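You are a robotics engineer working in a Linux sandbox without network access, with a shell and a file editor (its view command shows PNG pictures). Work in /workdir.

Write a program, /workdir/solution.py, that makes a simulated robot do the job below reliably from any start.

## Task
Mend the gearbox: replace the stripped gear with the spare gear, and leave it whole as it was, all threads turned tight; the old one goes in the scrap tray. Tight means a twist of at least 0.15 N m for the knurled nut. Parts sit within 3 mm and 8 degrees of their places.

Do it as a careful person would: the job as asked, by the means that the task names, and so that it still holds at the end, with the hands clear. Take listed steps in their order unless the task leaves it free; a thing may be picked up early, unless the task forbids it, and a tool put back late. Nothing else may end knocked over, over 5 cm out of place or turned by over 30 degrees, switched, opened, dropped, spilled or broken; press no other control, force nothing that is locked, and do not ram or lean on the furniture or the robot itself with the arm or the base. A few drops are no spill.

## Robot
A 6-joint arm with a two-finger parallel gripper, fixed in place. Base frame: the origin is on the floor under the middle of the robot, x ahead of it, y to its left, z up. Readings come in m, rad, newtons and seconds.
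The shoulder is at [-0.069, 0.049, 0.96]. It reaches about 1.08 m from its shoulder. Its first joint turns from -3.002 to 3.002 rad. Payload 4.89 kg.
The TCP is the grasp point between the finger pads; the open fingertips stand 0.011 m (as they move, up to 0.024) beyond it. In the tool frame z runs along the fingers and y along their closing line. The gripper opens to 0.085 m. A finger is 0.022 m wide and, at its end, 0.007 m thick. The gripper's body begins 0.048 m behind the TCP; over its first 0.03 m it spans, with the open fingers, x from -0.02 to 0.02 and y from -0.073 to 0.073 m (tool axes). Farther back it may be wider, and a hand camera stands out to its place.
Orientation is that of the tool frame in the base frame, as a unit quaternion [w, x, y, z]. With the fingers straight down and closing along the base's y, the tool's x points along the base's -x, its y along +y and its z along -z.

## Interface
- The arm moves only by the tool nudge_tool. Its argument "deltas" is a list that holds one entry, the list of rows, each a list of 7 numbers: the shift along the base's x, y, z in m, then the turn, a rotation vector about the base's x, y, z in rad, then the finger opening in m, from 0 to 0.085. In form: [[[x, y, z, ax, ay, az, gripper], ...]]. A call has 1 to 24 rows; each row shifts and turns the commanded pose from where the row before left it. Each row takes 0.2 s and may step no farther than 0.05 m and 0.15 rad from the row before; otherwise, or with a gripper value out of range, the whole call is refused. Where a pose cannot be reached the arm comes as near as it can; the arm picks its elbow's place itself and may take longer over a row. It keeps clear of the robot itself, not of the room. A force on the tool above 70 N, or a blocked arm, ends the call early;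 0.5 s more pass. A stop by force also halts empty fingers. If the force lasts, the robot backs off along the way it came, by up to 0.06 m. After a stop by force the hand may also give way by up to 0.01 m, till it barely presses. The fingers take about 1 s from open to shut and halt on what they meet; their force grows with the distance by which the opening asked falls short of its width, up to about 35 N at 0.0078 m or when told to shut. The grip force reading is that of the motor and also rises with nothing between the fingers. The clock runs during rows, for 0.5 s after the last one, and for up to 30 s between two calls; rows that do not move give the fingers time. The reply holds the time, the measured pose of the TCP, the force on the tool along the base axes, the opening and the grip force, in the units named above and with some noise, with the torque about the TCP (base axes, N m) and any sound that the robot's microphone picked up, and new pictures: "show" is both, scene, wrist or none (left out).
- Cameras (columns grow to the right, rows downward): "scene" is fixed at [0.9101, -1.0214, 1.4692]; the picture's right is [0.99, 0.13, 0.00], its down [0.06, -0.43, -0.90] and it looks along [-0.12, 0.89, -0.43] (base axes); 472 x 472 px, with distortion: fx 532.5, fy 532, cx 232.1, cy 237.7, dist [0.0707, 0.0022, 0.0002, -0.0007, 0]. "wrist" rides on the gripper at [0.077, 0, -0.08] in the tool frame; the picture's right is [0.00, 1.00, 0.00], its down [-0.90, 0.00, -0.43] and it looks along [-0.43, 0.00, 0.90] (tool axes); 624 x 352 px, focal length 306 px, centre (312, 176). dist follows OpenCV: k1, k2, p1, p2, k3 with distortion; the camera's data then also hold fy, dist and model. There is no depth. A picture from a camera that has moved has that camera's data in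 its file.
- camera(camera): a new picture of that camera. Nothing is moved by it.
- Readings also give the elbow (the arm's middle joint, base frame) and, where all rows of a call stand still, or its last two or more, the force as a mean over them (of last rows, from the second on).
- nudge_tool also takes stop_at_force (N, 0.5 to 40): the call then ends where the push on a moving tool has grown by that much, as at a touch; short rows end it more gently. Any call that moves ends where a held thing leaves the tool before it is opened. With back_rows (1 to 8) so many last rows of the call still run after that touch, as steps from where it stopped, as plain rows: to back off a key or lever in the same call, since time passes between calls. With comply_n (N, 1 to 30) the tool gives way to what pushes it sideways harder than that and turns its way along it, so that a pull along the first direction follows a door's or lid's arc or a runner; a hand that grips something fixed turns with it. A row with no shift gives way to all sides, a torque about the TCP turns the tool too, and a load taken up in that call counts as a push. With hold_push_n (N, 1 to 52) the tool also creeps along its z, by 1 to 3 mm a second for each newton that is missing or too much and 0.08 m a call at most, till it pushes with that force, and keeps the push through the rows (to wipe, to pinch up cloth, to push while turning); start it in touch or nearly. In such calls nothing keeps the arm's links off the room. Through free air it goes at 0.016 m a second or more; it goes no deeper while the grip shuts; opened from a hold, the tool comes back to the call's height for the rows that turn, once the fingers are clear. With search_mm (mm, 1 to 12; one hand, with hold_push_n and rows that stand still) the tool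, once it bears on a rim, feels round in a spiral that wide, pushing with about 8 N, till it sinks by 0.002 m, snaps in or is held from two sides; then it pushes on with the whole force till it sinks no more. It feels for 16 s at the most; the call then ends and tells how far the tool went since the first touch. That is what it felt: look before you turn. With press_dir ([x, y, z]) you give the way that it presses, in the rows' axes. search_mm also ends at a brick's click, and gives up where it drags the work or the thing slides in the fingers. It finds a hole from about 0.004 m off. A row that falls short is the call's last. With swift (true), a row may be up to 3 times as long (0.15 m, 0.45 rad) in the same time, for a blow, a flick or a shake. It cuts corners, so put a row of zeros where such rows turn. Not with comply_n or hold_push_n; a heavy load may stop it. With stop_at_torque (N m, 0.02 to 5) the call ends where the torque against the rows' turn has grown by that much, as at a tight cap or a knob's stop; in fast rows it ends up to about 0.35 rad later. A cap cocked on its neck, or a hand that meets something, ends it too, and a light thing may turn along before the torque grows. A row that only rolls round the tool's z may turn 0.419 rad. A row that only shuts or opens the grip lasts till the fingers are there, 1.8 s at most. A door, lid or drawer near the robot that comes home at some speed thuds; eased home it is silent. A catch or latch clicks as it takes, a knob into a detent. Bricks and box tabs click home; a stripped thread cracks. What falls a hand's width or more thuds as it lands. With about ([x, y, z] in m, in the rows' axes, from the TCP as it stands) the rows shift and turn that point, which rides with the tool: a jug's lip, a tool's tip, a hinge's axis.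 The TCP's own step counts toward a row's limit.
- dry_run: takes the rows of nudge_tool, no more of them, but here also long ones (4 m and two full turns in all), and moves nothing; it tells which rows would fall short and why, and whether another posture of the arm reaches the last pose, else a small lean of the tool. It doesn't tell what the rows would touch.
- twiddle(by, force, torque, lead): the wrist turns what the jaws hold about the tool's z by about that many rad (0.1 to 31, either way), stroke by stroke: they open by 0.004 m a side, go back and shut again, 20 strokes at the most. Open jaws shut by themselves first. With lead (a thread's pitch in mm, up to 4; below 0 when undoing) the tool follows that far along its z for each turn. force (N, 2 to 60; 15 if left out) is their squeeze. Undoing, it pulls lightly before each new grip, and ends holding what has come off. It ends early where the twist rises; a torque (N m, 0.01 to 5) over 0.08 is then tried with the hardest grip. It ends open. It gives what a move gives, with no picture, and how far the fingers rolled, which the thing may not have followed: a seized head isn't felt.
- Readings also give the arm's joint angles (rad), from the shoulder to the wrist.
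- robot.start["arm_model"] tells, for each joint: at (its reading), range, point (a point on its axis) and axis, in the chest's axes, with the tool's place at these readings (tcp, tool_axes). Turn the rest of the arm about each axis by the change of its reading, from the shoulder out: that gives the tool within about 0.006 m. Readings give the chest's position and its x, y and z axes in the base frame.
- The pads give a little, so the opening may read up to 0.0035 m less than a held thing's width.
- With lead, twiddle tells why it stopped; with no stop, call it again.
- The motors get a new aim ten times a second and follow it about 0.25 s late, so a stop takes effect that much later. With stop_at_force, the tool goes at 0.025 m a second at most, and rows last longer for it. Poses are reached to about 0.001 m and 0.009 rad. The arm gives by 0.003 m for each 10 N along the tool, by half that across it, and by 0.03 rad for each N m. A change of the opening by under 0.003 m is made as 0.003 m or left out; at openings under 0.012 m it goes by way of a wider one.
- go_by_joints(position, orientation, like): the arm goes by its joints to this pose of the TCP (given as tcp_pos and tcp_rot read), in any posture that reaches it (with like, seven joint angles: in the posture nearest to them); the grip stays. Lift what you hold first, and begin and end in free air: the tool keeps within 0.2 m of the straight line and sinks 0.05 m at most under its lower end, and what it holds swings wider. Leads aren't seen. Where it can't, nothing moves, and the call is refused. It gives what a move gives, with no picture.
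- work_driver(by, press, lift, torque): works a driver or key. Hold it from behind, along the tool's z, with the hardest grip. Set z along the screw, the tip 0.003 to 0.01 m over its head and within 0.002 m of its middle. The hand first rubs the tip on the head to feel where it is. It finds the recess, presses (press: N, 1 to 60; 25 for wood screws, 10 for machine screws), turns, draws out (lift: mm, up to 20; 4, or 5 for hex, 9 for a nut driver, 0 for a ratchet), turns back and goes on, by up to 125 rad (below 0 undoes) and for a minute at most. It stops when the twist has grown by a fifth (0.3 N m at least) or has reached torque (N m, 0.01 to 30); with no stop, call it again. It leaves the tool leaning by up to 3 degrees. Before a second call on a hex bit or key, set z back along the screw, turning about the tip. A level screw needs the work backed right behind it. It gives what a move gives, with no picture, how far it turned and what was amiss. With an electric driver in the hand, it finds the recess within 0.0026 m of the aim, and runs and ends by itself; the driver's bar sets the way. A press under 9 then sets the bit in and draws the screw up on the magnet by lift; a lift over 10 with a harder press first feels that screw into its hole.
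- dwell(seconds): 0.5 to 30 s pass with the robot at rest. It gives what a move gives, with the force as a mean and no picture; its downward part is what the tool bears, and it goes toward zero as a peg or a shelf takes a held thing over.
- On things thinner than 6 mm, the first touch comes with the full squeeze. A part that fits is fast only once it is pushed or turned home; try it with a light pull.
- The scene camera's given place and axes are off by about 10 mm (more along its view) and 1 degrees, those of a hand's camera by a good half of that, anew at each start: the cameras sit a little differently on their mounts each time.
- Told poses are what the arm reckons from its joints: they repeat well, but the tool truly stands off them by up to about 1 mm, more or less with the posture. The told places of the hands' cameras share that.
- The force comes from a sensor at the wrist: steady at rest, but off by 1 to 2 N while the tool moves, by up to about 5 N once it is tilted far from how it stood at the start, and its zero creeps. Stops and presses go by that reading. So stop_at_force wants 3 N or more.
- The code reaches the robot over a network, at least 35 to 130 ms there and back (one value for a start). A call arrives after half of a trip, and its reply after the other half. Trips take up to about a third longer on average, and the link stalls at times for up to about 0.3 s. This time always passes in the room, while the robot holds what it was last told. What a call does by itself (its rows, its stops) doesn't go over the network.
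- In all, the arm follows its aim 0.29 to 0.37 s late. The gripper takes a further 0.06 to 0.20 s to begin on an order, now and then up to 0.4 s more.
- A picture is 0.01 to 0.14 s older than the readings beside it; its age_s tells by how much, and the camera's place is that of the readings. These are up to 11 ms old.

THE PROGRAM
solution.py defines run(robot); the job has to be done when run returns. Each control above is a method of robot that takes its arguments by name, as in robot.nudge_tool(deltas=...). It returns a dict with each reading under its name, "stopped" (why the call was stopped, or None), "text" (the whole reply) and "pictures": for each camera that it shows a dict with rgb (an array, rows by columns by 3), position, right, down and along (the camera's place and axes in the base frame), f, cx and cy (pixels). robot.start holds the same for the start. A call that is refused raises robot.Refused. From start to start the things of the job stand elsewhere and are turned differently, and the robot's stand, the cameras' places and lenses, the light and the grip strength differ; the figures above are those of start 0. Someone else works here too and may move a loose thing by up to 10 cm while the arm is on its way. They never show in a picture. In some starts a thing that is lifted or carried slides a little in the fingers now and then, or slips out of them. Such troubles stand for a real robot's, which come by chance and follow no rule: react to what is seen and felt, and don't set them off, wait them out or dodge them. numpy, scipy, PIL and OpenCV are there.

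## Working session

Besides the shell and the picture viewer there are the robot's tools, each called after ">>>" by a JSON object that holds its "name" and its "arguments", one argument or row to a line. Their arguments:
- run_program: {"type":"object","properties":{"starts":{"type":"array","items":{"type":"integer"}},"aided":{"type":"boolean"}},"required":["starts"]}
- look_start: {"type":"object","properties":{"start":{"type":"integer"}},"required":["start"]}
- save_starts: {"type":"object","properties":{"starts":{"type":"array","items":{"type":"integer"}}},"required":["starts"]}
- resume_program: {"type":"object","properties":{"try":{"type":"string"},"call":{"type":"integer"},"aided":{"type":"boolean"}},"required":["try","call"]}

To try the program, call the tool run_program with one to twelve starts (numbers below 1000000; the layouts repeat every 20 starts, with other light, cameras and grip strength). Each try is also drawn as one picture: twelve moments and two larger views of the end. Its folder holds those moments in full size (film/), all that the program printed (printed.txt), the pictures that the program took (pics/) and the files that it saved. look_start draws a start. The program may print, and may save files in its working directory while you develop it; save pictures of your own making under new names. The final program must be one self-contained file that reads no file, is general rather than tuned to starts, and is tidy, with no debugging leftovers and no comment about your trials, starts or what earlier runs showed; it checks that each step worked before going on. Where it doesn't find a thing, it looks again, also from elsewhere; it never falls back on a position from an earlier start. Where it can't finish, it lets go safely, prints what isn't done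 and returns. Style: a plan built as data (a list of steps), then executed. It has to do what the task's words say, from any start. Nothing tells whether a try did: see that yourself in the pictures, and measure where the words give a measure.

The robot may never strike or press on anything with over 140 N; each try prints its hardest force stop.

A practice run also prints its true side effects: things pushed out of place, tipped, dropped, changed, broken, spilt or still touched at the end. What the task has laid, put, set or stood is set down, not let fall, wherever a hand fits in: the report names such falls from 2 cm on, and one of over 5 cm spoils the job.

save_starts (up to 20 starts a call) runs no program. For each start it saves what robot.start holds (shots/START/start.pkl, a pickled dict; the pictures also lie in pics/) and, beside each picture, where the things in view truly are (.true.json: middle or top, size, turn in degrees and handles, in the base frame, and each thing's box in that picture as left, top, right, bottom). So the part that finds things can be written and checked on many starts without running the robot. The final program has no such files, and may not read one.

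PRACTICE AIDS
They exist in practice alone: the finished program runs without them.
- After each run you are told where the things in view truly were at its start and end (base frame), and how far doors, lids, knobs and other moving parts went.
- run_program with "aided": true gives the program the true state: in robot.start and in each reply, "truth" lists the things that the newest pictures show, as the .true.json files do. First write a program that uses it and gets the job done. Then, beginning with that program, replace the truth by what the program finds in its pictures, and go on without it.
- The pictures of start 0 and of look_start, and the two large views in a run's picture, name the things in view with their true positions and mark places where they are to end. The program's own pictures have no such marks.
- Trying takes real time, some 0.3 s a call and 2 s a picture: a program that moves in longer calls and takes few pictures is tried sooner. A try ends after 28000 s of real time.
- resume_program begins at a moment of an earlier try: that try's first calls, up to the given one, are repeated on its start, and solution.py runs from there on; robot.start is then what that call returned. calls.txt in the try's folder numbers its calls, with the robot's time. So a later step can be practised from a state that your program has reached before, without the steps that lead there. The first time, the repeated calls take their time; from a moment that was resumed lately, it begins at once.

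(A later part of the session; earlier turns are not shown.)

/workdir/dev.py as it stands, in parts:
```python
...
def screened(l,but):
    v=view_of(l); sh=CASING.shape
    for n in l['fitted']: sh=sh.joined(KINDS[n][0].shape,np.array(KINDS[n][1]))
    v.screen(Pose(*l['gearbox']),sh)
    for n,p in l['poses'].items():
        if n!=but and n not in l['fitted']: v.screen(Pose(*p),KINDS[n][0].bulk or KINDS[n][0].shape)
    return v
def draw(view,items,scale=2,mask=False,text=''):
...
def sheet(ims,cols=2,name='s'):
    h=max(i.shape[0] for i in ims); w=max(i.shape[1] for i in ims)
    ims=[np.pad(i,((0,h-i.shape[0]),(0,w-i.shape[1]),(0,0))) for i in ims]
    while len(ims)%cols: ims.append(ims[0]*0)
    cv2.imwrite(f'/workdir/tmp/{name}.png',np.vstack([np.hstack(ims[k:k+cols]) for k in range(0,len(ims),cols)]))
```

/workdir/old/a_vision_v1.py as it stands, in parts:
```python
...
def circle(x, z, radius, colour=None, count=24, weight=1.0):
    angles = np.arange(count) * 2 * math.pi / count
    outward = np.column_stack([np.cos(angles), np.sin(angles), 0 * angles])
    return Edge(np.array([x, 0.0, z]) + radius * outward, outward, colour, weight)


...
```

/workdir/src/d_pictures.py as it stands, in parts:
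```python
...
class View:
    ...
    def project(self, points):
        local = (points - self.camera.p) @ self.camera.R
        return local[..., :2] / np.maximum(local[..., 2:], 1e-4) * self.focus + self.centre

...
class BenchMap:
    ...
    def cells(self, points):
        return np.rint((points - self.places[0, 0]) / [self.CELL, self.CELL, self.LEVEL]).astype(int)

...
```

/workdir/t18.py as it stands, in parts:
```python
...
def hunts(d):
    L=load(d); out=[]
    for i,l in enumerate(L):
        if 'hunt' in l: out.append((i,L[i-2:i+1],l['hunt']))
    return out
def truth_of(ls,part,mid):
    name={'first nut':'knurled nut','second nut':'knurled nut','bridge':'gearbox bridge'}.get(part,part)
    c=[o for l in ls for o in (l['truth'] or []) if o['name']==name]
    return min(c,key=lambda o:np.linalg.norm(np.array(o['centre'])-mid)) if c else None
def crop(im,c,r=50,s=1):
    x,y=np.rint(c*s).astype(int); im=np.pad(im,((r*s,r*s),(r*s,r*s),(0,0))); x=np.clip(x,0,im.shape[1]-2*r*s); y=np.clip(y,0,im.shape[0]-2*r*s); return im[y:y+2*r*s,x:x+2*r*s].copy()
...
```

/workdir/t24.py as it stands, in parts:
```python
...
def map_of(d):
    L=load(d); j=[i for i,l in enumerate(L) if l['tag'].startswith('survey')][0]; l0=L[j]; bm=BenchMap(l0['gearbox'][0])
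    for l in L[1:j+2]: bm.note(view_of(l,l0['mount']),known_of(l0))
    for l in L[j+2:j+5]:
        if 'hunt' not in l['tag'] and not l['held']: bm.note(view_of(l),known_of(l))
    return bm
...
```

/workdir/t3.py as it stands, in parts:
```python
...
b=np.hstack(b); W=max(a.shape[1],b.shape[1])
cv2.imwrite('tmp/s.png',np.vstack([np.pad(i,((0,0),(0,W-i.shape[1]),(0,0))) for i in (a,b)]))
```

```bash
cd /workdir && cat > t26.py <<'EOF'
from t24 import *
ims=[]
for d,k in (('021_start93',12),('021_start81',6)):
    bm=map_of(d); i,ls,h=hunts(d)[k]; o=truth_of(ls,h['part'],h['middle']); kind=KINDS[h['part']][0]
    m=(bm.bare*255).astype(np.uint8)[:,:,None].repeat(3,2); c=bm.cells(np.array(o['centre'])); cv2.circle(m,(int(c[0]),int(c[1])),4,(0,0,255),1)
    ims.append(cv2.resize(m[::-1],(400,400),interpolation=0))
    for l in ls[:2]:
        v=screened(l,h['part']); ims.append(crop(draw(v,[],3),v.project(np.array(o['centre'])),66,3))
sheet(ims,3,'sc')
a=cv2.imread('tmp/sa.png'); c=cv2.imread('tmp/sc.png')
cv2.imwrite('tmp/s.png',np.vstack([np.hstack([a[200:400,:600],a[800:1000,600:]]),a[1000:1200],c]))
EOF
python t26.py
```

```text
(no output)
```

View /workdir/tmp/s.png

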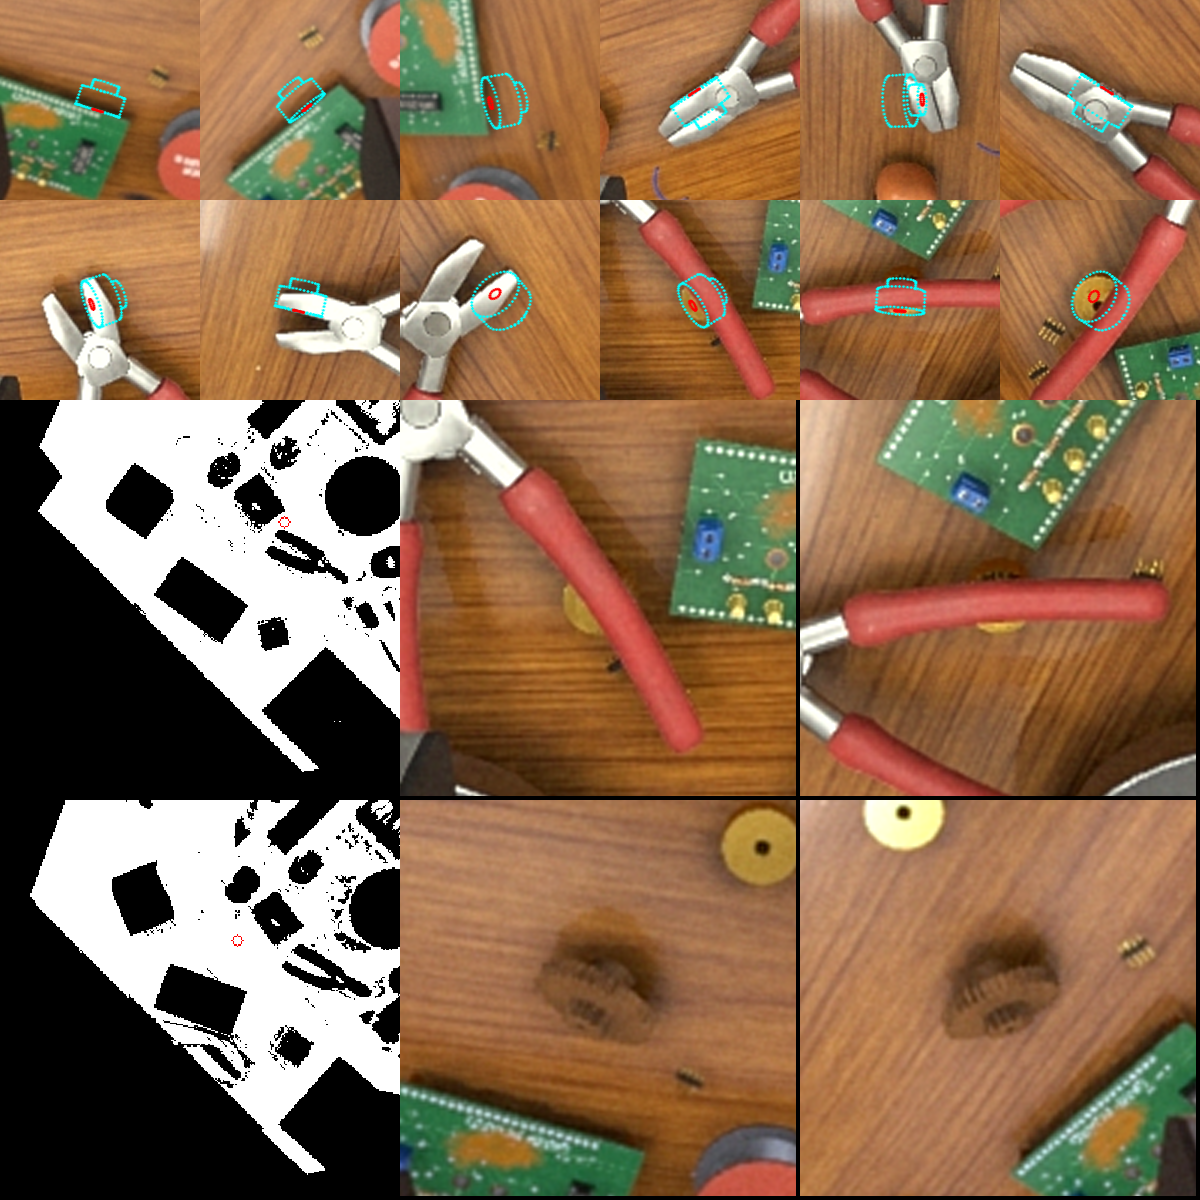

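```bash
cd /workdir; ls; wc -l src/*.py; cat build.sh; cat src/a_poses.py src/b_shapes.py src/c_things.py
```

```text
build.sh
dev.py
devhooks.py
ds.sh
ev.sh
lib_explore.py
old
pics
runs
sabotage.py
shots
show.py
solution.py
src
start0
sub.py
t1.py
t10.py
t11.py
t12.py
t13.py
t14.py
t15.py
t16.py
t17.py
t18.py
t19.py
t2.py
t20.py
t21.py
t22.py
t23.py
t24.py
t25.py
t26.py
t3.py
t4.py
t5.py
t6.py
t7.py
t8.py
t9.py
tmp
topview.py
   76 src/a_poses.py
  124 src/b_shapes.py
   94 src/c_things.py
  340 src/d_pictures.py
  136 src/e_arm.py
  589 src/f_job.py
   41 src/g_plan.py
 1400 total
#!/bin/bash
# usage: build.sh [dev]
cd /workdir
python - "$@" <<'PY'
import glob,sys
s='\n\n\n'.join(open(f).read().strip('\n') for f in sorted(glob.glob('src/[a-z]_*.py')))+'\n'
if 'dev' in sys.argv: s+=open('devhooks.py').read()
for a in sys.argv[1:]:
    if a.endswith('.py'): s+='\n'+open(a).read()
open('solution.py','w').write(s); compile(s,'solution.py','exec'); print(len(s.split('\n')),'lines')
PY
"""Mend the gearbox: swap its stripped gear for the spare and screw it together again."""
import math
from dataclasses import dataclass, field, replace
from functools import cached_property
from itertools import product

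import cv2
import numpy as np
from scipy import ndimage
from scipy.optimize import least_squares
from scipy.spatial.transform import Rotation

UP = np.array([0.0, 0.0, 1.0])
PI = math.pi


# ---------------------------------------------------------------------------- poses

def turn(yaw, pitch=0.0, roll=0.0):
    """Rotation matrix: roll about x, then pitch about y, then yaw about z."""
    return Rotation.from_euler('xyz', [roll, pitch, yaw]).as_matrix()


def heading(angle):
    return np.array([math.cos(angle), math.sin(angle), 0.0])


def bearing(way):
    return math.atan2(way[1], way[0])


def wrap(angle, period=2 * PI):
    return (angle + period / 2) % period - period / 2


def apart(a, b):
    """Distance between two points as seen from above."""
    return math.hypot(a[0] - b[0], a[1] - b[1])


def at_height(point, z):
    return np.array([point[0], point[1], z], float)


@dataclass
class Pose:
    p: np.ndarray
    R: np.ndarray

    def __call__(self, points):
        return np.asarray(points, float) @ self.R.T + self.p

    def __matmul__(self, other):
        return Pose(self(other.p), self.R @ other.R)

    def inverse(self):
        return Pose(-self.R.T @ self.p, self.R.T)

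    def moved(self, shift):
        return Pose(self.p + shift, self.R)

    def changed(self, six):
        """This pose shifted along and turned about its own axes."""
        return self @ Pose(np.array(six[:3], float), Rotation.from_rotvec(six[3:6]).as_matrix())

    @property
    def yaw(self):
        return math.atan2(-self.R[0, 1], self.R[1, 1])

    @property
    def tilt(self):
        return math.acos(np.clip(self.R[2, 2], -1, 1))


def level(p, yaw=0.0):
    return Pose(np.array(p, float), turn(yaw))
# --------------------------------------------------------------------------- shapes

# Weights of red, green and blue that rise across one kind of edge; ANY takes any change.
ANY, TO_LIGHT, TO_WOOD, TO_BLUE = (0, 0, 0), (0.4, 0.4, 0.2), (1.0, 0, -0.8), (-0.7, 0, 0.7)

# A point on an edge: the edge's direction, the faces that meet there, and how it looks.
EDGE = np.dtype([('at', float, 3), ('along', float, 3), ('face', float, 3), ('side', float, 3),
                 ('colour', float, 3), ('weight', float), ('bore', bool)])


def edge(at, along, face, side, colour, weight, bore=False):
    points = np.zeros(len(at), EDGE)
    for name, value in zip(EDGE.names, (at, along, face, side, colour, weight, bore)):
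        points[name] = value
    return points


def ring(middle, radius, face, colour, weight=1.0, bore=False):
    angles = np.linspace(0, 2 * PI, int(np.clip(radius / 0.0003, 16, 48)), endpoint=False)
    out = np.column_stack([np.cos(angles), np.sin(angles), 0 * angles])
    return edge(middle + radius * out, np.cross(UP, out), face * UP, out, colour, weight, bore)


@dataclass
class Solid:
    """A box, or an upright cylinder, in a thing's frame. With no weight it only hides things."""
    middle: np.ndarray
    half: np.ndarray
    colour: tuple = ANY
    weight: float = 1.0
    round: bool = False
    toothed: bool = False  # then its rim looks like an edge only from afar

    def entry(self, eye, rays, swell):
        """How many of its own lengths each ray goes from the eye until it meets the solid, swollen all round."""
        start, half, way = eye - self.middle, self.half + swell, rays.T + 1e-9
        ends = np.stack([(-half - start)[:, None] / way, (half - start)[:, None] / way])
        enters, leaves = ends.min(0).max(0), ends.max(0).min(0)
        if self.round:
            a, b = way[0] ** 2 + way[1] ** 2, start[:2] @ way[:2]
            root = np.sqrt(np.maximum(b * b - a * (start[:2] @ start[:2] - half[0] ** 2), 0))
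            enters, leaves = np.maximum(enters, (-b - root) / a), np.minimum(leaves, (root - b) / a)
        return np.where(np.maximum(enters, 0) < leaves, enters, np.inf)

    @cached_property
    def corners(self):
        """Points along its sharp edges."""
        if self.round:
            return np.concatenate([ring(self.middle + face * self.half * UP, self.half[0], face,
                                        self.colour, self.weight) for face in (1, -1)])
        parts, axes = [], np.eye(3)
        for along, first, second in ((0, 2, 1), (1, 2, 0), (2, 0, 1)):
            run = np.linspace(-0.86, 0.86, int(np.clip(self.half[along] / 0.002, 1, 24)))
            for face in (axes[first], -axes[first]):
                for side in (axes[second], -axes[second]):
                    at = self.middle + self.half * (face + side + np.outer(run, axes[along]))
                    parts.append(edge(at, axes[along], face, side, self.colour, self.weight))
        return np.concatenate(parts)

    def edges(self, eye):
        """Its sharp edges and, if it is round, the lines where its wall turns away from the eye."""
        parts = [self.corners]
        if self.round:
            radius, towards = self.half[0], bearing(eye - self.middle)
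            spread = math.acos(radius / max(apart(eye, self.middle), radius))
            for way in (towards - spread, towards + spread):
                out, forth = heading(way), heading(way + PI / 2)
                at = self.middle + radius * out + np.outer(np.linspace(-0.7, 0.7, 5), self.half * UP)
                parts.append(edge(at, UP, out + forth, out - forth, self.colour, self.weight))
        points = np.concatenate(parts)
        if self.toothed:
            points['weight'] *= min(eye @ eye / 0.45 ** 2, 1)
        return points


def slab(length, width, foot, top, x=0.0, y=0.0, **look):
    return Solid(np.array([x, y, (foot + top) / 2]), np.array([length, width, top - foot]) / 2, **look)


def rod(radius, foot, top, x=0.0, **look):
    return slab(2 * radius, 2 * radius, foot, top, x, round=True, **look)


@dataclass
class Shape:
    """What a thing looks like. Its frame has its origin in the middle of its underside."""
    solids: list
    bores: list = field(default_factory=list)  # each the middle of its mouth, its radius and its colour

    def joined(self, other, place):
        return Shape(self.solids + [replace(solid, middle=solid.middle + place) for solid in other.solids],
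                     self.bores + [(np.add(middle, place), *rest) for middle, *rest in other.bores])

    @cached_property
    def corners(self):
        return np.concatenate([solid.corners['at'] for solid in self.solids])

    @cached_property
    def mouths(self):
        return np.array([middle for middle, *_ in self.bores])

    def entry(self, eye, rays, swell):
        return np.min([solid.entry(eye, rays, swell) for solid in self.solids], 0)

    def outline(self, eye):
        """The points of its edges that show from the eye."""
        points = np.concatenate([solid.edges(eye) for solid in self.solids if solid.weight] +
                                [ring(middle, radius, 1, colour, bore=True) for middle, radius, colour in self.bores])
        face, side = (((eye - points['at']) * points[name]).sum(1) > 0 for name in ('face', 'side'))
        crease = face & side & points['colour'].any(1)
        points = points[points['bore'] | (face | side) & ~crease]
        return points[self.entry(eye, points['at'] - eye, -0.0002) > 1]


def fingers(opening):
    """The two fingers and their links, in the hand's frame."""
    tip, out = 0.033 - math.sqrt(0.057 ** 2 - (opening / 2 - 0.0063) ** 2), opening / 2 + 0.0015
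    return Shape([slab(width, thickness, tip + foot, tip + top, y=way * (out + thickness / 2)) for way in (1, -1)
                  for width, thickness, foot, top in ((0.022, 0.0075, 0, 0.039), (0.036, 0.038, 0.039, 0.09))])


PALM = Shape([slab(0.05, 0.08, 0.048, 0.08), slab(0.05, 0.08, 0.066, 0.11, x=-0.08),  # the second is the camera
              *(rod(0.056, foot, foot + 0.02) for foot in (0.08, 0.12, 0.16))])
SIGHT = np.linspace([-0.077, 0, 0.08], [-0.025, 0, 0.02], 15)
# --------------------------------------------------------------------------- things

BENCH = 0.75
WOOD = np.array([175.0, 113.0, 60.0])  # pictures are balanced so that the bench has this colour

# The gearbox, measured from the middle of its underside.
STUD, AXLE = 0.066, 0.027
GEAR_SEAT, BRIDGE_SEAT, NUT_SEAT = 0.038, 0.061, 0.069
AXLE_TOP, STUD_TOP, THREAD_TOP = 0.065, 0.078, 0.074
PITCH = 0.0008
BLOCK_TOP, TRAY_FLOOR = 0.01, 0.004


def wooden(r, g, b):
    return (g > 0.52 * r) & (g < 0.76 * r) & (b > 0.25 * g) & (b < 0.8 * g)


def glaring(r, g, b):
    return (r > 170) & (g >= 0.76 * r) & (g < r) & (b > 0.6 * g) & (b < g)


def white(r, g, b):
    return (r > 130) & (b > 0.72 * r) & (b < 1.15 * r)


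def blue(r, g, b):
    return (b > 1.3 * r) & (b > 1.1 * g) & (b > 70)


def red(r, g, b):
    return (r > 1.6 * g) & (b > 0.7 * g) & (r > 90)


def brass(r, g, b):
    yellow, gleam, shade = (g > 0.72 * r) & (g - b > 0.3 * r), (g > 0.9 * r) & (b < 0.95 * g) & (r > 200), b < 0.33 * g
    return (yellow | gleam | shade) & (g < 1.1 * r)


def brown(r, g, b):
    return (g > 0.5 * r) & (g < 0.85 * r) & (b < g)


def whatever(r, g, b):
    return r >= 0


def grey(r, g, b):
    return (b > 0.8 * r) & (b < 1.3 * r)


@dataclass
class Kind:
    """How a kind of thing is known in a picture, and how it is held."""
    shape: Shape
    tint: callable
    marks: list  # points that show its tint
    period: float = 0.0  # the turn after which it looks the same; none if it is round
    sure: float = 0.17  # the least match with a picture that counts
    plain: float = 0.8  # the least resemblance that counts, for one that has fallen
    tips: float = 0.0  # the fingertips' height over its underside
    width: float = 0.0  # its width between the fingers
    bulk: Shape = None  # the room that it takes up, if its shape does not tell


def around(radius, z):
    return np.array([radius * heading(angle) + z * UP for angle in np.arange(6) * PI / 3])


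CASING = Kind(Shape([slab(0.1699, 0.0958, 0.0045, 0.0072, colour=TO_WOOD),
                     slab(0.1498, 0.0555, 0.0335, 0.0376, colour=TO_WOOD),
                     slab(0.12, 0.045, 0.006, 0.034, weight=0),
                     *(rod(0.0023, BRIDGE_SEAT, STUD_TOP, x) for x in (STUD, -STUD)),
                     *(rod(0.005, GEAR_SEAT, BRIDGE_SEAT, x, weight=0) for x in (STUD, -STUD)),
                     *(rod(radius, GEAR_SEAT, top, x, weight=0) for x in (AXLE, -AXLE)
                       for radius, top in ((0.0195, 0.05), (0.008, 0.06)))]),
              grey, [(x, way * y, z) for x in (-0.055, 0.055) for way in (1, -1)
                     for y, z in ((0.022, 0.0376), (0.043, 0.0072))], PI, sure=0.18)
BRIDGE = Kind(Shape([slab(0.152, 0.026, 0, 0.008)],
                    [((x, 0, 0.008), 0.00205, TO_BLUE) for x in (-AXLE, 0, AXLE)] +
                    [((x, 0, 0.008), 0.003, TO_BLUE) for x in (-STUD, STUD)]),
              blue, [(x, y, 0.008) for x in (-0.045, -0.02, 0.02, 0.045) for y in (-0.007, 0.007)], PI,
              sure=0.25, tips=0.0013, width=0.026)
NUT = Kind(Shape([rod(0.01185, 0.005, 0.015), rod(0.007, 0, 0.005)],
                 [((0, 0, z), 0.0026, TO_LIGHT) for z in (0.015, 0)]),
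           brass, around(0.006, 0.011), plain=0.42, tips=0.002, width=0.0235)
SPARE_GEAR = Kind(Shape([rod(0.0195, 0.006, 0.0125, toothed=True), rod(0.0075, 0, 0.006, toothed=True),
                         rod(0.008, 0.0125, 0.022)], [((0, 0, z), 0.002, TO_LIGHT) for z in (0.022, 0)]),
                  white, around(0.013, 0.01), tips=0.014, width=0.0157)
STRIPPED_GEAR = replace(SPARE_GEAR, tint=brown, plain=0.33)
TRAY = Kind(Shape([slab(0.097, 0.097, 0.022, 0.024)]), red, around(0.035, 0.014), PI / 2, sure=0.25,
            bulk=Shape([slab(0.097, 0.097, 0, TRAY_FLOOR)] +
                       [slab(0.097, 0.004, 0, 0.024, y=side) for side in (0.047, -0.047)] +
                       [slab(0.004, 0.097, 0, 0.024, x=side) for side in (0.047, -0.047)]))
BLOCK = Shape([rod(0.037, 0, BLOCK_TOP)])
```

```bash
cd /workdir; cat src/d_pictures.py
```

```text
# ------------------------------------------------------------------------- pictures

MOUNT_LOOSE = np.array([0.006] * 3 + [0.01] * 3)  # how far the hand's camera may sit from its told place


def grain_of(rgb):
    """For each pixel a complex number: how plain an edge is there, and twice its direction."""
    slope = (cv2.Scharr(rgb, -1, 1, 0) + 1j * cv2.Scharr(rgb, -1, 0, 1)) / 32
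    doubled = (slope ** 2).mean(2) / ((np.abs(slope) ** 2).mean(2) + 25)
    return ndimage.gaussian_filter(doubled, 0.8)


class View:
    """A picture with its camera."""

    def __init__(self, picture, mount, gain):
        self.rgb = np.asarray(picture['rgb'], np.float32) * np.float32(gain)
        axes = np.column_stack([picture['right'], picture['down'], picture['along']])
        self.told = Pose(np.array(picture['position'], float), Rotation.from_matrix(axes).as_matrix())
        self.focus = np.array([picture['f'], picture.get('fy', picture['f'])])
        self.centre = np.array([picture['cx'], picture['cy']]) - 0.5
        self.size = np.array(self.rgb.shape[1::-1])
        self.depths, self.tints = np.full(self.rgb.shape[:2], np.inf), {}
        self.set_mount(mount)

    def set_mount(self, mount):
        """mount is the camera's offset from its told place."""
        self.camera = self.told.changed(mount)

    def project(self, points):
        local = (points - self.camera.p) @ self.camera.R
        return local[..., :2] / np.maximum(local[..., 2:], 1e-4) * self.focus + self.centre

    def screen(self, pose, shape):
        """Notes a thing that hides what lies behind it."""
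        eye = pose.inverse() @ self.camera
        pixels = np.indices(self.size).T.reshape(-1, 2)
        rays = np.column_stack([(pixels - self.centre) / self.focus, np.ones(len(pixels))]) @ eye.R.T
        self.depths = np.minimum(self.depths, shape.entry(eye.p, rays, 0.001).reshape(self.depths.shape))

    def in_sight(self, points):
        pixels, depths = self.project(points), (points - self.camera.p) @ self.camera.R[:, 2]
        return ((pixels >= 3) & (pixels <= self.size - 4)).all(-1) & (depths < self.sample(self.depths, points))

    def sample(self, layer, points):
        """What a layer of the picture's size holds where these points show."""
        pixels = np.clip(np.rint(self.project(points)), 0, self.size - 1).astype(int)
        return layer[pixels[..., 1], pixels[..., 0]]

    def tinted(self, tint):
        if tint not in self.tints:
            self.tints[tint] = tint(*cv2.split(cv2.GaussianBlur(self.rgb, (0, 0), 0.8)))
        return self.tints[tint]

    @cached_property
    def grain(self):
        return grain_of(self.rgb)

    @cached_property
    def soft_grain(self):
        """The grain without fine things, such as a gear's teeth."""
        return grain_of(cv2.GaussianBlur(self.rgb, (0, 0), 1.6))

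    def outline(self, shape, pose):
        """A thing's edge points in sight, their pixels, and the way out across them."""
        points = shape.outline(pose.inverse()(self.camera.p))
        points = points[self.in_sight(pose(points['at']))]
        pixels = self.project(pose(points['at']))
        way_out = np.where(points['bore'][:, None], 0, points['face']) + points['side']
        along, out = (self.project(pose(points['at'] + 1e-4 * way)) - pixels for way in (points['along'], way_out))
        across = along[:, ::-1] * [1, -1] / np.maximum(np.linalg.norm(along, axis=1, keepdims=True), 1e-9)
        return points, pixels, across * np.sign((across * out).sum(1, keepdims=True))


def ranked(entries):
    """Pairs of a score and a pose, the highest score first."""
    return sorted(entries, key=lambda entry: -entry[0])


def grid(reach, cell):
    """Level shifts, a cell apart, that fill a square."""
    steps = np.arange(-math.ceil(reach / cell), math.ceil(reach / cell) + 1) * cell
    return np.stack(np.meshgrid(steps, steps, [0.0]), -1)[:, :, 0]


def likeness(view, kind, pose, shifts):
    """How well the picture's edges run along the thing's, for each of some small shifts of the pose."""
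    points, _, across = view.outline(kind.shape, pose)
    weights = points['weight'] * (across @ [1, -1j]) ** 2
    return (view.sample(view.grain, pose(points['at']) + shifts[:, None]) @ weights).real / (np.abs(weights).sum() + 20)


def resemblance(view, kind, pose, shifts):
    """As likeness, but fair to any way up: it sums up the edges, and adds how well the tint fills the silhouette."""
    points, _, across = view.outline(kind.shape, pose)
    places, eye = pose(points['at']) + shifts[:, None], pose.inverse()(view.camera.p)
    grain = np.where(points['weight'] < 1, view.sample(view.soft_grain, places), view.sample(view.grain, places))
    edges = ((grain * (across @ [1, -1j]) ** 2).real - 0.1).sum(1)
    out = np.cross(points['at'] - eye, points['along'])
    out *= (np.sign((out * (points['face'] + points['side'])).sum(1)) / np.linalg.norm(out, axis=1))[:, None]
    out *= 0.11 * kind.shape.solids[0].half[1]
    rim = np.isinf(kind.shape.entry(eye, points['at'] + out - eye, 0))
    inner, outer = (view.sample(view.tinted(kind.tint), (places + way * out @ pose.R.T)[:, rim]) for way in (-1, 1))
    return edges / 100 + (inner & ~outer).sum(1) / (rim.sum() + 10)


def tint_share(view, kind, pose, shifts):
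    """The share of a thing's marks in sight that show its tint, for each shift of the pose."""
    marks = pose(kind.marks) + shifts[:, None]
    seen = view.in_sight(marks)
    return (view.sample(view.tinted(kind.tint), marks) & seen).sum(1) / np.maximum(seen.sum(1), 2)


def scan(view, kind, guess, reach, sweep, shun=(), judge=likeness):
    """The poses, up to reach and sweep from the guess, at which the picture is most like the thing."""
    cell = 1.6 * np.linalg.norm(guess.p - view.camera.p) / view.focus[0]
    shifts = grid(reach, cell).reshape(-1, 3)
    for place in shun:
        shifts = shifts[np.linalg.norm((guess.p + shifts - place)[:, :2], axis=1) > 0.018]
    if sweep > 0.2:
        blurred = cv2.blur(np.float32(view.tinted(kind.tint)), (9, 9))
        shifts = shifts[view.sample(blurred, guess(np.mean(kind.marks, 0)) + shifts) > 0.15]
        shifts = shifts[view.in_sight(guess(around(*np.max(kind.marks, 0)[::2])) + shifts[:, None]).all(1)]
        shifts = shifts[view.sample(view.tinted(wooden), guess(around(0.1, 0)) + shifts[:, None]).sum(1) >= 2]
    found = []
    for angle in np.linspace(-sweep, sweep, 2 * math.ceil(sweep * kind.shape.solids[0].half[0] / cell) + 1):
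        pose = Pose(guess.p, turn(angle) @ guess.R)
        likely = shifts[tint_share(view, kind, pose, shifts) > 0.45]
        tiles = np.rint(likely / 0.04) @ [1, 1000, 0]
        for tile in np.unique(tiles):
            near = likely[tiles == tile]
            scores = judge(view, kind, pose.moved(near.mean(0)), near - near.mean(0))
            found.append((scores.max(), pose.moved(near[scores.argmax()])))
    best = []
    for _, pose in ranked(found):
        if len(best) < 3 and all(apart(pose.p, other.p) > 0.01 for other in best):
            best.append(pose)
    return best


def trace(view, shape, pose, span):
    """Looks for each edge point within span pixels of where the pose puts it, and tells how plain it is."""
    points, pixels, across = view.outline(shape, pose)
    if not len(points):
        return points, pixels, across, np.zeros(0)
    steps = np.arange(-span - 0.75, span + 0.76, 0.25)
    lines = np.float32(pixels[:, None] + steps[None, :, None] * across[:, None])
    rgb = cv2.remap(view.rgb, lines, None, cv2.INTER_CUBIC, borderMode=cv2.BORDER_REPLICATE)
    change, steps = rgb[:, 4:] - rgb[:, :-4], steps[2:-2]
    rise = np.where(points['colour'].any(1, keepdims=True), (change * points['colour'][:, None]).sum(2),
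                    np.linalg.norm(change, axis=2) / 1.7)
    peak = (rise[:, 1:-1] >= rise[:, :-2]) & (rise[:, 1:-1] >= rise[:, 2:])
    merit = np.where(peak, rise[:, 1:-1], 0) * np.exp(-0.5 * (steps[1:-1] / span) ** 2)
    best, rows = merit.argmax(1) + 1, np.arange(len(pixels))
    before, top, after = (rise[rows, best + i] for i in (-1, 0, 1))
    offset = steps[best] + 0.125 * (after - before) / np.maximum(2 * top - before - after, 1e-6)
    good = (merit.max(1) > 0) & (top > 4)
    return points, pixels + np.where(good, offset, 0)[:, None] * across, across, np.clip(top / 15, 0, 1) * good


def fit(views, shape, guess, loose, mount=None):
    """Moves the guess until the shape lies on the pictures' edges.

    loose tells how far it may be off along and about its own axes. If the camera's mount is
    given, that is bettered too, in place. Gives the pose and the share of edges that agree.
    """
    loose = np.array(loose if mount is None else [*loose, *MOUNT_LOOSE], float)
    free, change = loose > 0, np.zeros(len(loose))

    def misses(x):
        change[free] = x
        pose, parts = guess.changed(change), []
        for view, (points, pixels, across, _) in zip(views, found):
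            if mount is not None:
                view.set_mount(mount + change[6:])
            parts.append(((view.project(pose(points['at'])) - pixels) * across).sum(1))
        return np.concatenate(parts)

    for span in (3, 2, 1.5):
        found = [trace(view, shape, guess.changed(change), span) for view in views]
        weight, plain = np.hstack([(points['weight'], plain) for points, _, _, plain in found])
        best = least_squares(lambda x: np.concatenate([misses(x) * weight * plain, 0.5 * x / loose[free]]),
                             change[free], x_scale=loose[free], loss='cauchy', f_scale=span / 4, max_nfev=10)
        agrees = (np.abs(misses(best.x)) < 0.9) & (plain > 0.3)
    if mount is not None:
        mount += change[6:]
    return guess.changed(change), weight[agrees].sum() / max(weight.sum(), 50)


def play(kind, height=0.0):
    """How far a thing that lies level may be off a scanned pose, as fit takes it."""
    return [0.003, 0.003, height, 0, 0, 0.03 * bool(kind.period)]


def rate(view, kind, pose, share):
    """How well a fitted pose matches a picture, in its edges and its colour."""
    still = np.zeros((1, 3))
    return share * likeness(view, kind, pose, still)[0] * min(1.3 * tint_share(view, kind, pose, still)[0], 1)


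def locate(view, kind, guesses, reach, sweep=0.05, height=0.0, shun=()):
    """The thing's pose near one of the guesses and away from the places to shun, if it shows there."""
    best, found = kind.sure, None
    for guess in guesses:
        for rough in scan(view, kind, guess, reach, min(sweep, kind.period / 2), shun):
            pose, share = fit([view], kind.shape, rough, play(kind, height))
            match = rate(view, kind, pose, share)
            if match > best and abs(pose.p[2] - guess.p[2]) < 0.001 + 7 * height:
                best, found = match, pose
    return found


def triangulate(views, kind, poses):
    """The pose of a thing that each of two pictures has shown at a guessed height."""
    top = kind.shape.mouths[0] * UP
    rays = [pose(top) - view.camera.p for view, pose in zip(views, poses)]
    lengths = np.linalg.lstsq(np.column_stack([rays[0], -rays[1]]), views[1].camera.p - views[0].camera.p, rcond=None)[0]
    return fit(views, kind.shape, poses[1].moved((lengths[1] - 1) * rays[1]), play(kind, 0.003))


def tumbled(kind, middle):
    """Poses of a round part, any way up and at several heights over the middle."""
    for tilt in np.radians([0, 13, 27, 46, 68, 90, 115, 140, 160, 180]):
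        for yaw in np.linspace(0, 2 * PI, int(24 * math.sin(tilt)) + 1, endpoint=False):
            for height in (0.011, 0.045, 0.075):
                yield Pose(middle + height * UP, turn(yaw, tilt)) @ level(-kind.shape.solids[0].middle)


def patches(views, tint, places, least):
    """The groups of places, the largest first, that show the tint in all pictures that see them, and in so many."""
    seen = np.array([view.in_sight(places) for view in views])
    tinted = np.array([view.sample(view.tinted(tint) & ~view.tinted(wooden), places) for view in views])
    labels, _ = ndimage.label((tinted | ~seen).all(0) & (seen.sum(0) >= least))
    sizes = np.bincount(labels.ravel())
    return [places[labels == label] for label in np.argsort(-sizes) if label and sizes[label] > 10]


def stretched(views, kind, middle):
    """Poses of a long part along the space that shows its tint."""
    places = middle + grid(0.15, 0.004)[:, :, None] + np.outer(np.arange(-0.03, 0.15, 0.004), UP)
    for cloud in patches(views, kind.tint, places, 2)[:2]:
        along = np.linalg.eigh(np.cov(cloud.T))[1][:, -1]
        for roll in np.radians([-68, -45, -22, 0, 22, 45, 68, 90]):
            attitude = turn(bearing(along), -math.asin(along[2]), roll)
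            yield Pose(cloud.mean(0), attitude) @ level(-kind.shape.solids[0].middle)


def discover(views, kind, middle, bench_map):
    """Likely poses, each after its score, of a part that lies any way up near a point on the bench.

    A pose scores less where something else lay before, and where it does not rest on the bench.
    """
    def merit(view, kind, pose, shifts):
        return resemblance(view, kind, pose, shifts) - np.minimum(0.8 * bench_map.at(covered, pose(core) + shifts), 0.4)

    def best_shifted(pose, shifts):
        scores = np.mean([merit(view, kind, pose, shifts) for view in views], 0)
        pose = pose.moved(shifts[scores.argmax()])
        over = pose(kind.shape.corners)[:, 2].min() - middle[2]
        return scores.max() - 50 * max(min(over, 0.004) - 0.0015, -over - 0.0015, 0), pose

    core, covered, found = kind.shape.solids[0].middle, cv2.blur(np.float32(~bench_map.bare), (11, 11)), []
    for guess in stretched(views, kind, middle) if kind.period else tumbled(kind, middle):
        for pose in scan(views[0], kind, guess, 0.03 if kind.period else 0.06, 0, judge=merit):
            found.append(best_shifted(pose, np.outer(np.linspace(-0.1, 0.1, 41), pose(core) - views[0].camera.p)))
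    cube = 0.001 * np.array(list(product(range(-2, 3), repeat=3)))
    nudges = 0.0024 * np.vstack([0 * UP, np.eye(3), -np.eye(3)]) / kind.shape.solids[0].half[[1, 0, 0]]
    for count, step in ((20, 1), (15, 1), (10, 1), (10, 0.5), (5, 0.5), (3, 0.25)):
        found = [ranked(best_shifted(pose.changed([*core, *nudge]) @ level(-core), step * cube)
                        for nudge in step * nudges)[0] for _, pose in ranked(found)[:count]]
    return found


def hull_mask(corners, size):
    """A mask of that size, set within the corners' convex hull."""
    hull = cv2.convexHull(np.int32(np.clip(np.rint(corners), -9999, 9999)))
    return cv2.fillConvexPoly(np.zeros(size, np.uint8), hull, 1) > 0


class BenchMap:
    """Where the pictures have shown the bench to be bare, and from that how much room there is over it."""
    CELL, LEVEL, HIGH = 0.003, 0.002, 0.15
    CLUTTER = 0.035  # the height allowed for things that are not known

    def __init__(self, middle):
        self.places = middle + grid(0.42, self.CELL)
        self.size = self.places.shape[:2]
        self.bare, self.pale = np.zeros((2, *self.size), bool)
        self.blocks = []  # the pose and shape of low things that may look like the bench

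    def cells(self, points):
        return np.rint((points - self.places[0, 0]) / [self.CELL, self.CELL, self.LEVEL]).astype(int)

    def at(self, layer, points):
        """What a layer of the map's size holds under these points."""
        cells = np.clip(self.cells(points), 0, self.size[0] - 1)
        return layer[cells[..., 1], cells[..., 0]]

    def clues(self, views, tint):
        """A few places that were bare and now show the tint."""
        return [cloud.mean(0) - 0.008 * UP for cloud in patches(views, tint, self.places + 0.008 * UP, 1)
                if self.at(self.bare, cloud).mean() > 0.7][:2]

    def distances(self, mask):
        """How far each place is from the mask."""
        return self.CELL * cv2.distanceTransform(np.uint8(~mask), cv2.DIST_L2, 5)

    def note(self, view, things):
        """Takes in a picture, but for what the known things, each a (pose, shape), hide in it."""
        hidden = np.any([hull_mask(view.project(pose(solid.corners['at'])), view.size[::-1])
                         for pose, shape in things + self.blocks for solid in shape.solids], 0)
        seen = view.in_sight(self.places) & ~view.sample(ndimage.binary_dilation(hidden, iterations=3), self.places)
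        wood, light, glare = (view.sample(view.tinted(tint), self.places) for tint in (wooden, white, glaring))
        self.bare[seen & ~glare] = wood[seen & ~glare]
        self.pale[seen] = light[seen]

    def room(self, things):
        """Gives a function that tells how far clouds of points keep clear of everything, sideways.

        Wide pale things, such as a stand with a leaflet, may be tall.
        """
        tops = np.full(self.size, -np.inf)
        for pose, shape in things + self.blocks:
            for solid in shape.solids:
                corners = self.cells(pose(solid.corners['at']))
                covered = hull_mask(corners[:, :2], self.size)
                tops[covered] = np.maximum(tops[covered], corners[:, 2].max())
        strange = cv2.medianBlur(np.uint8(~self.bare & (self.distances(tops > -np.inf) > 0.008)), 5)
        tall = cv2.morphologyEx(strange & self.pale, cv2.MORPH_OPEN, np.ones((8, 8)))
        for mask, berth, height in ((strange, 0.01, self.CLUTTER), (tall, 0.015, self.HIGH)):
            near = self.distances(mask > 0) < berth
            tops[near] = np.maximum(tops[near], height / self.LEVEL)
        gaps = np.array([self.distances(tops > level) - self.distances(tops <= level)
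                         for level in range(round(self.HIGH / self.LEVEL))]).T

        def clearance(clouds):
            cells = np.clip(self.cells(clouds), 0, np.array(gaps.shape) - 1)
            return gaps[cells[..., 0], cells[..., 1], cells[..., 2]].min(-1)

        return clearance
```

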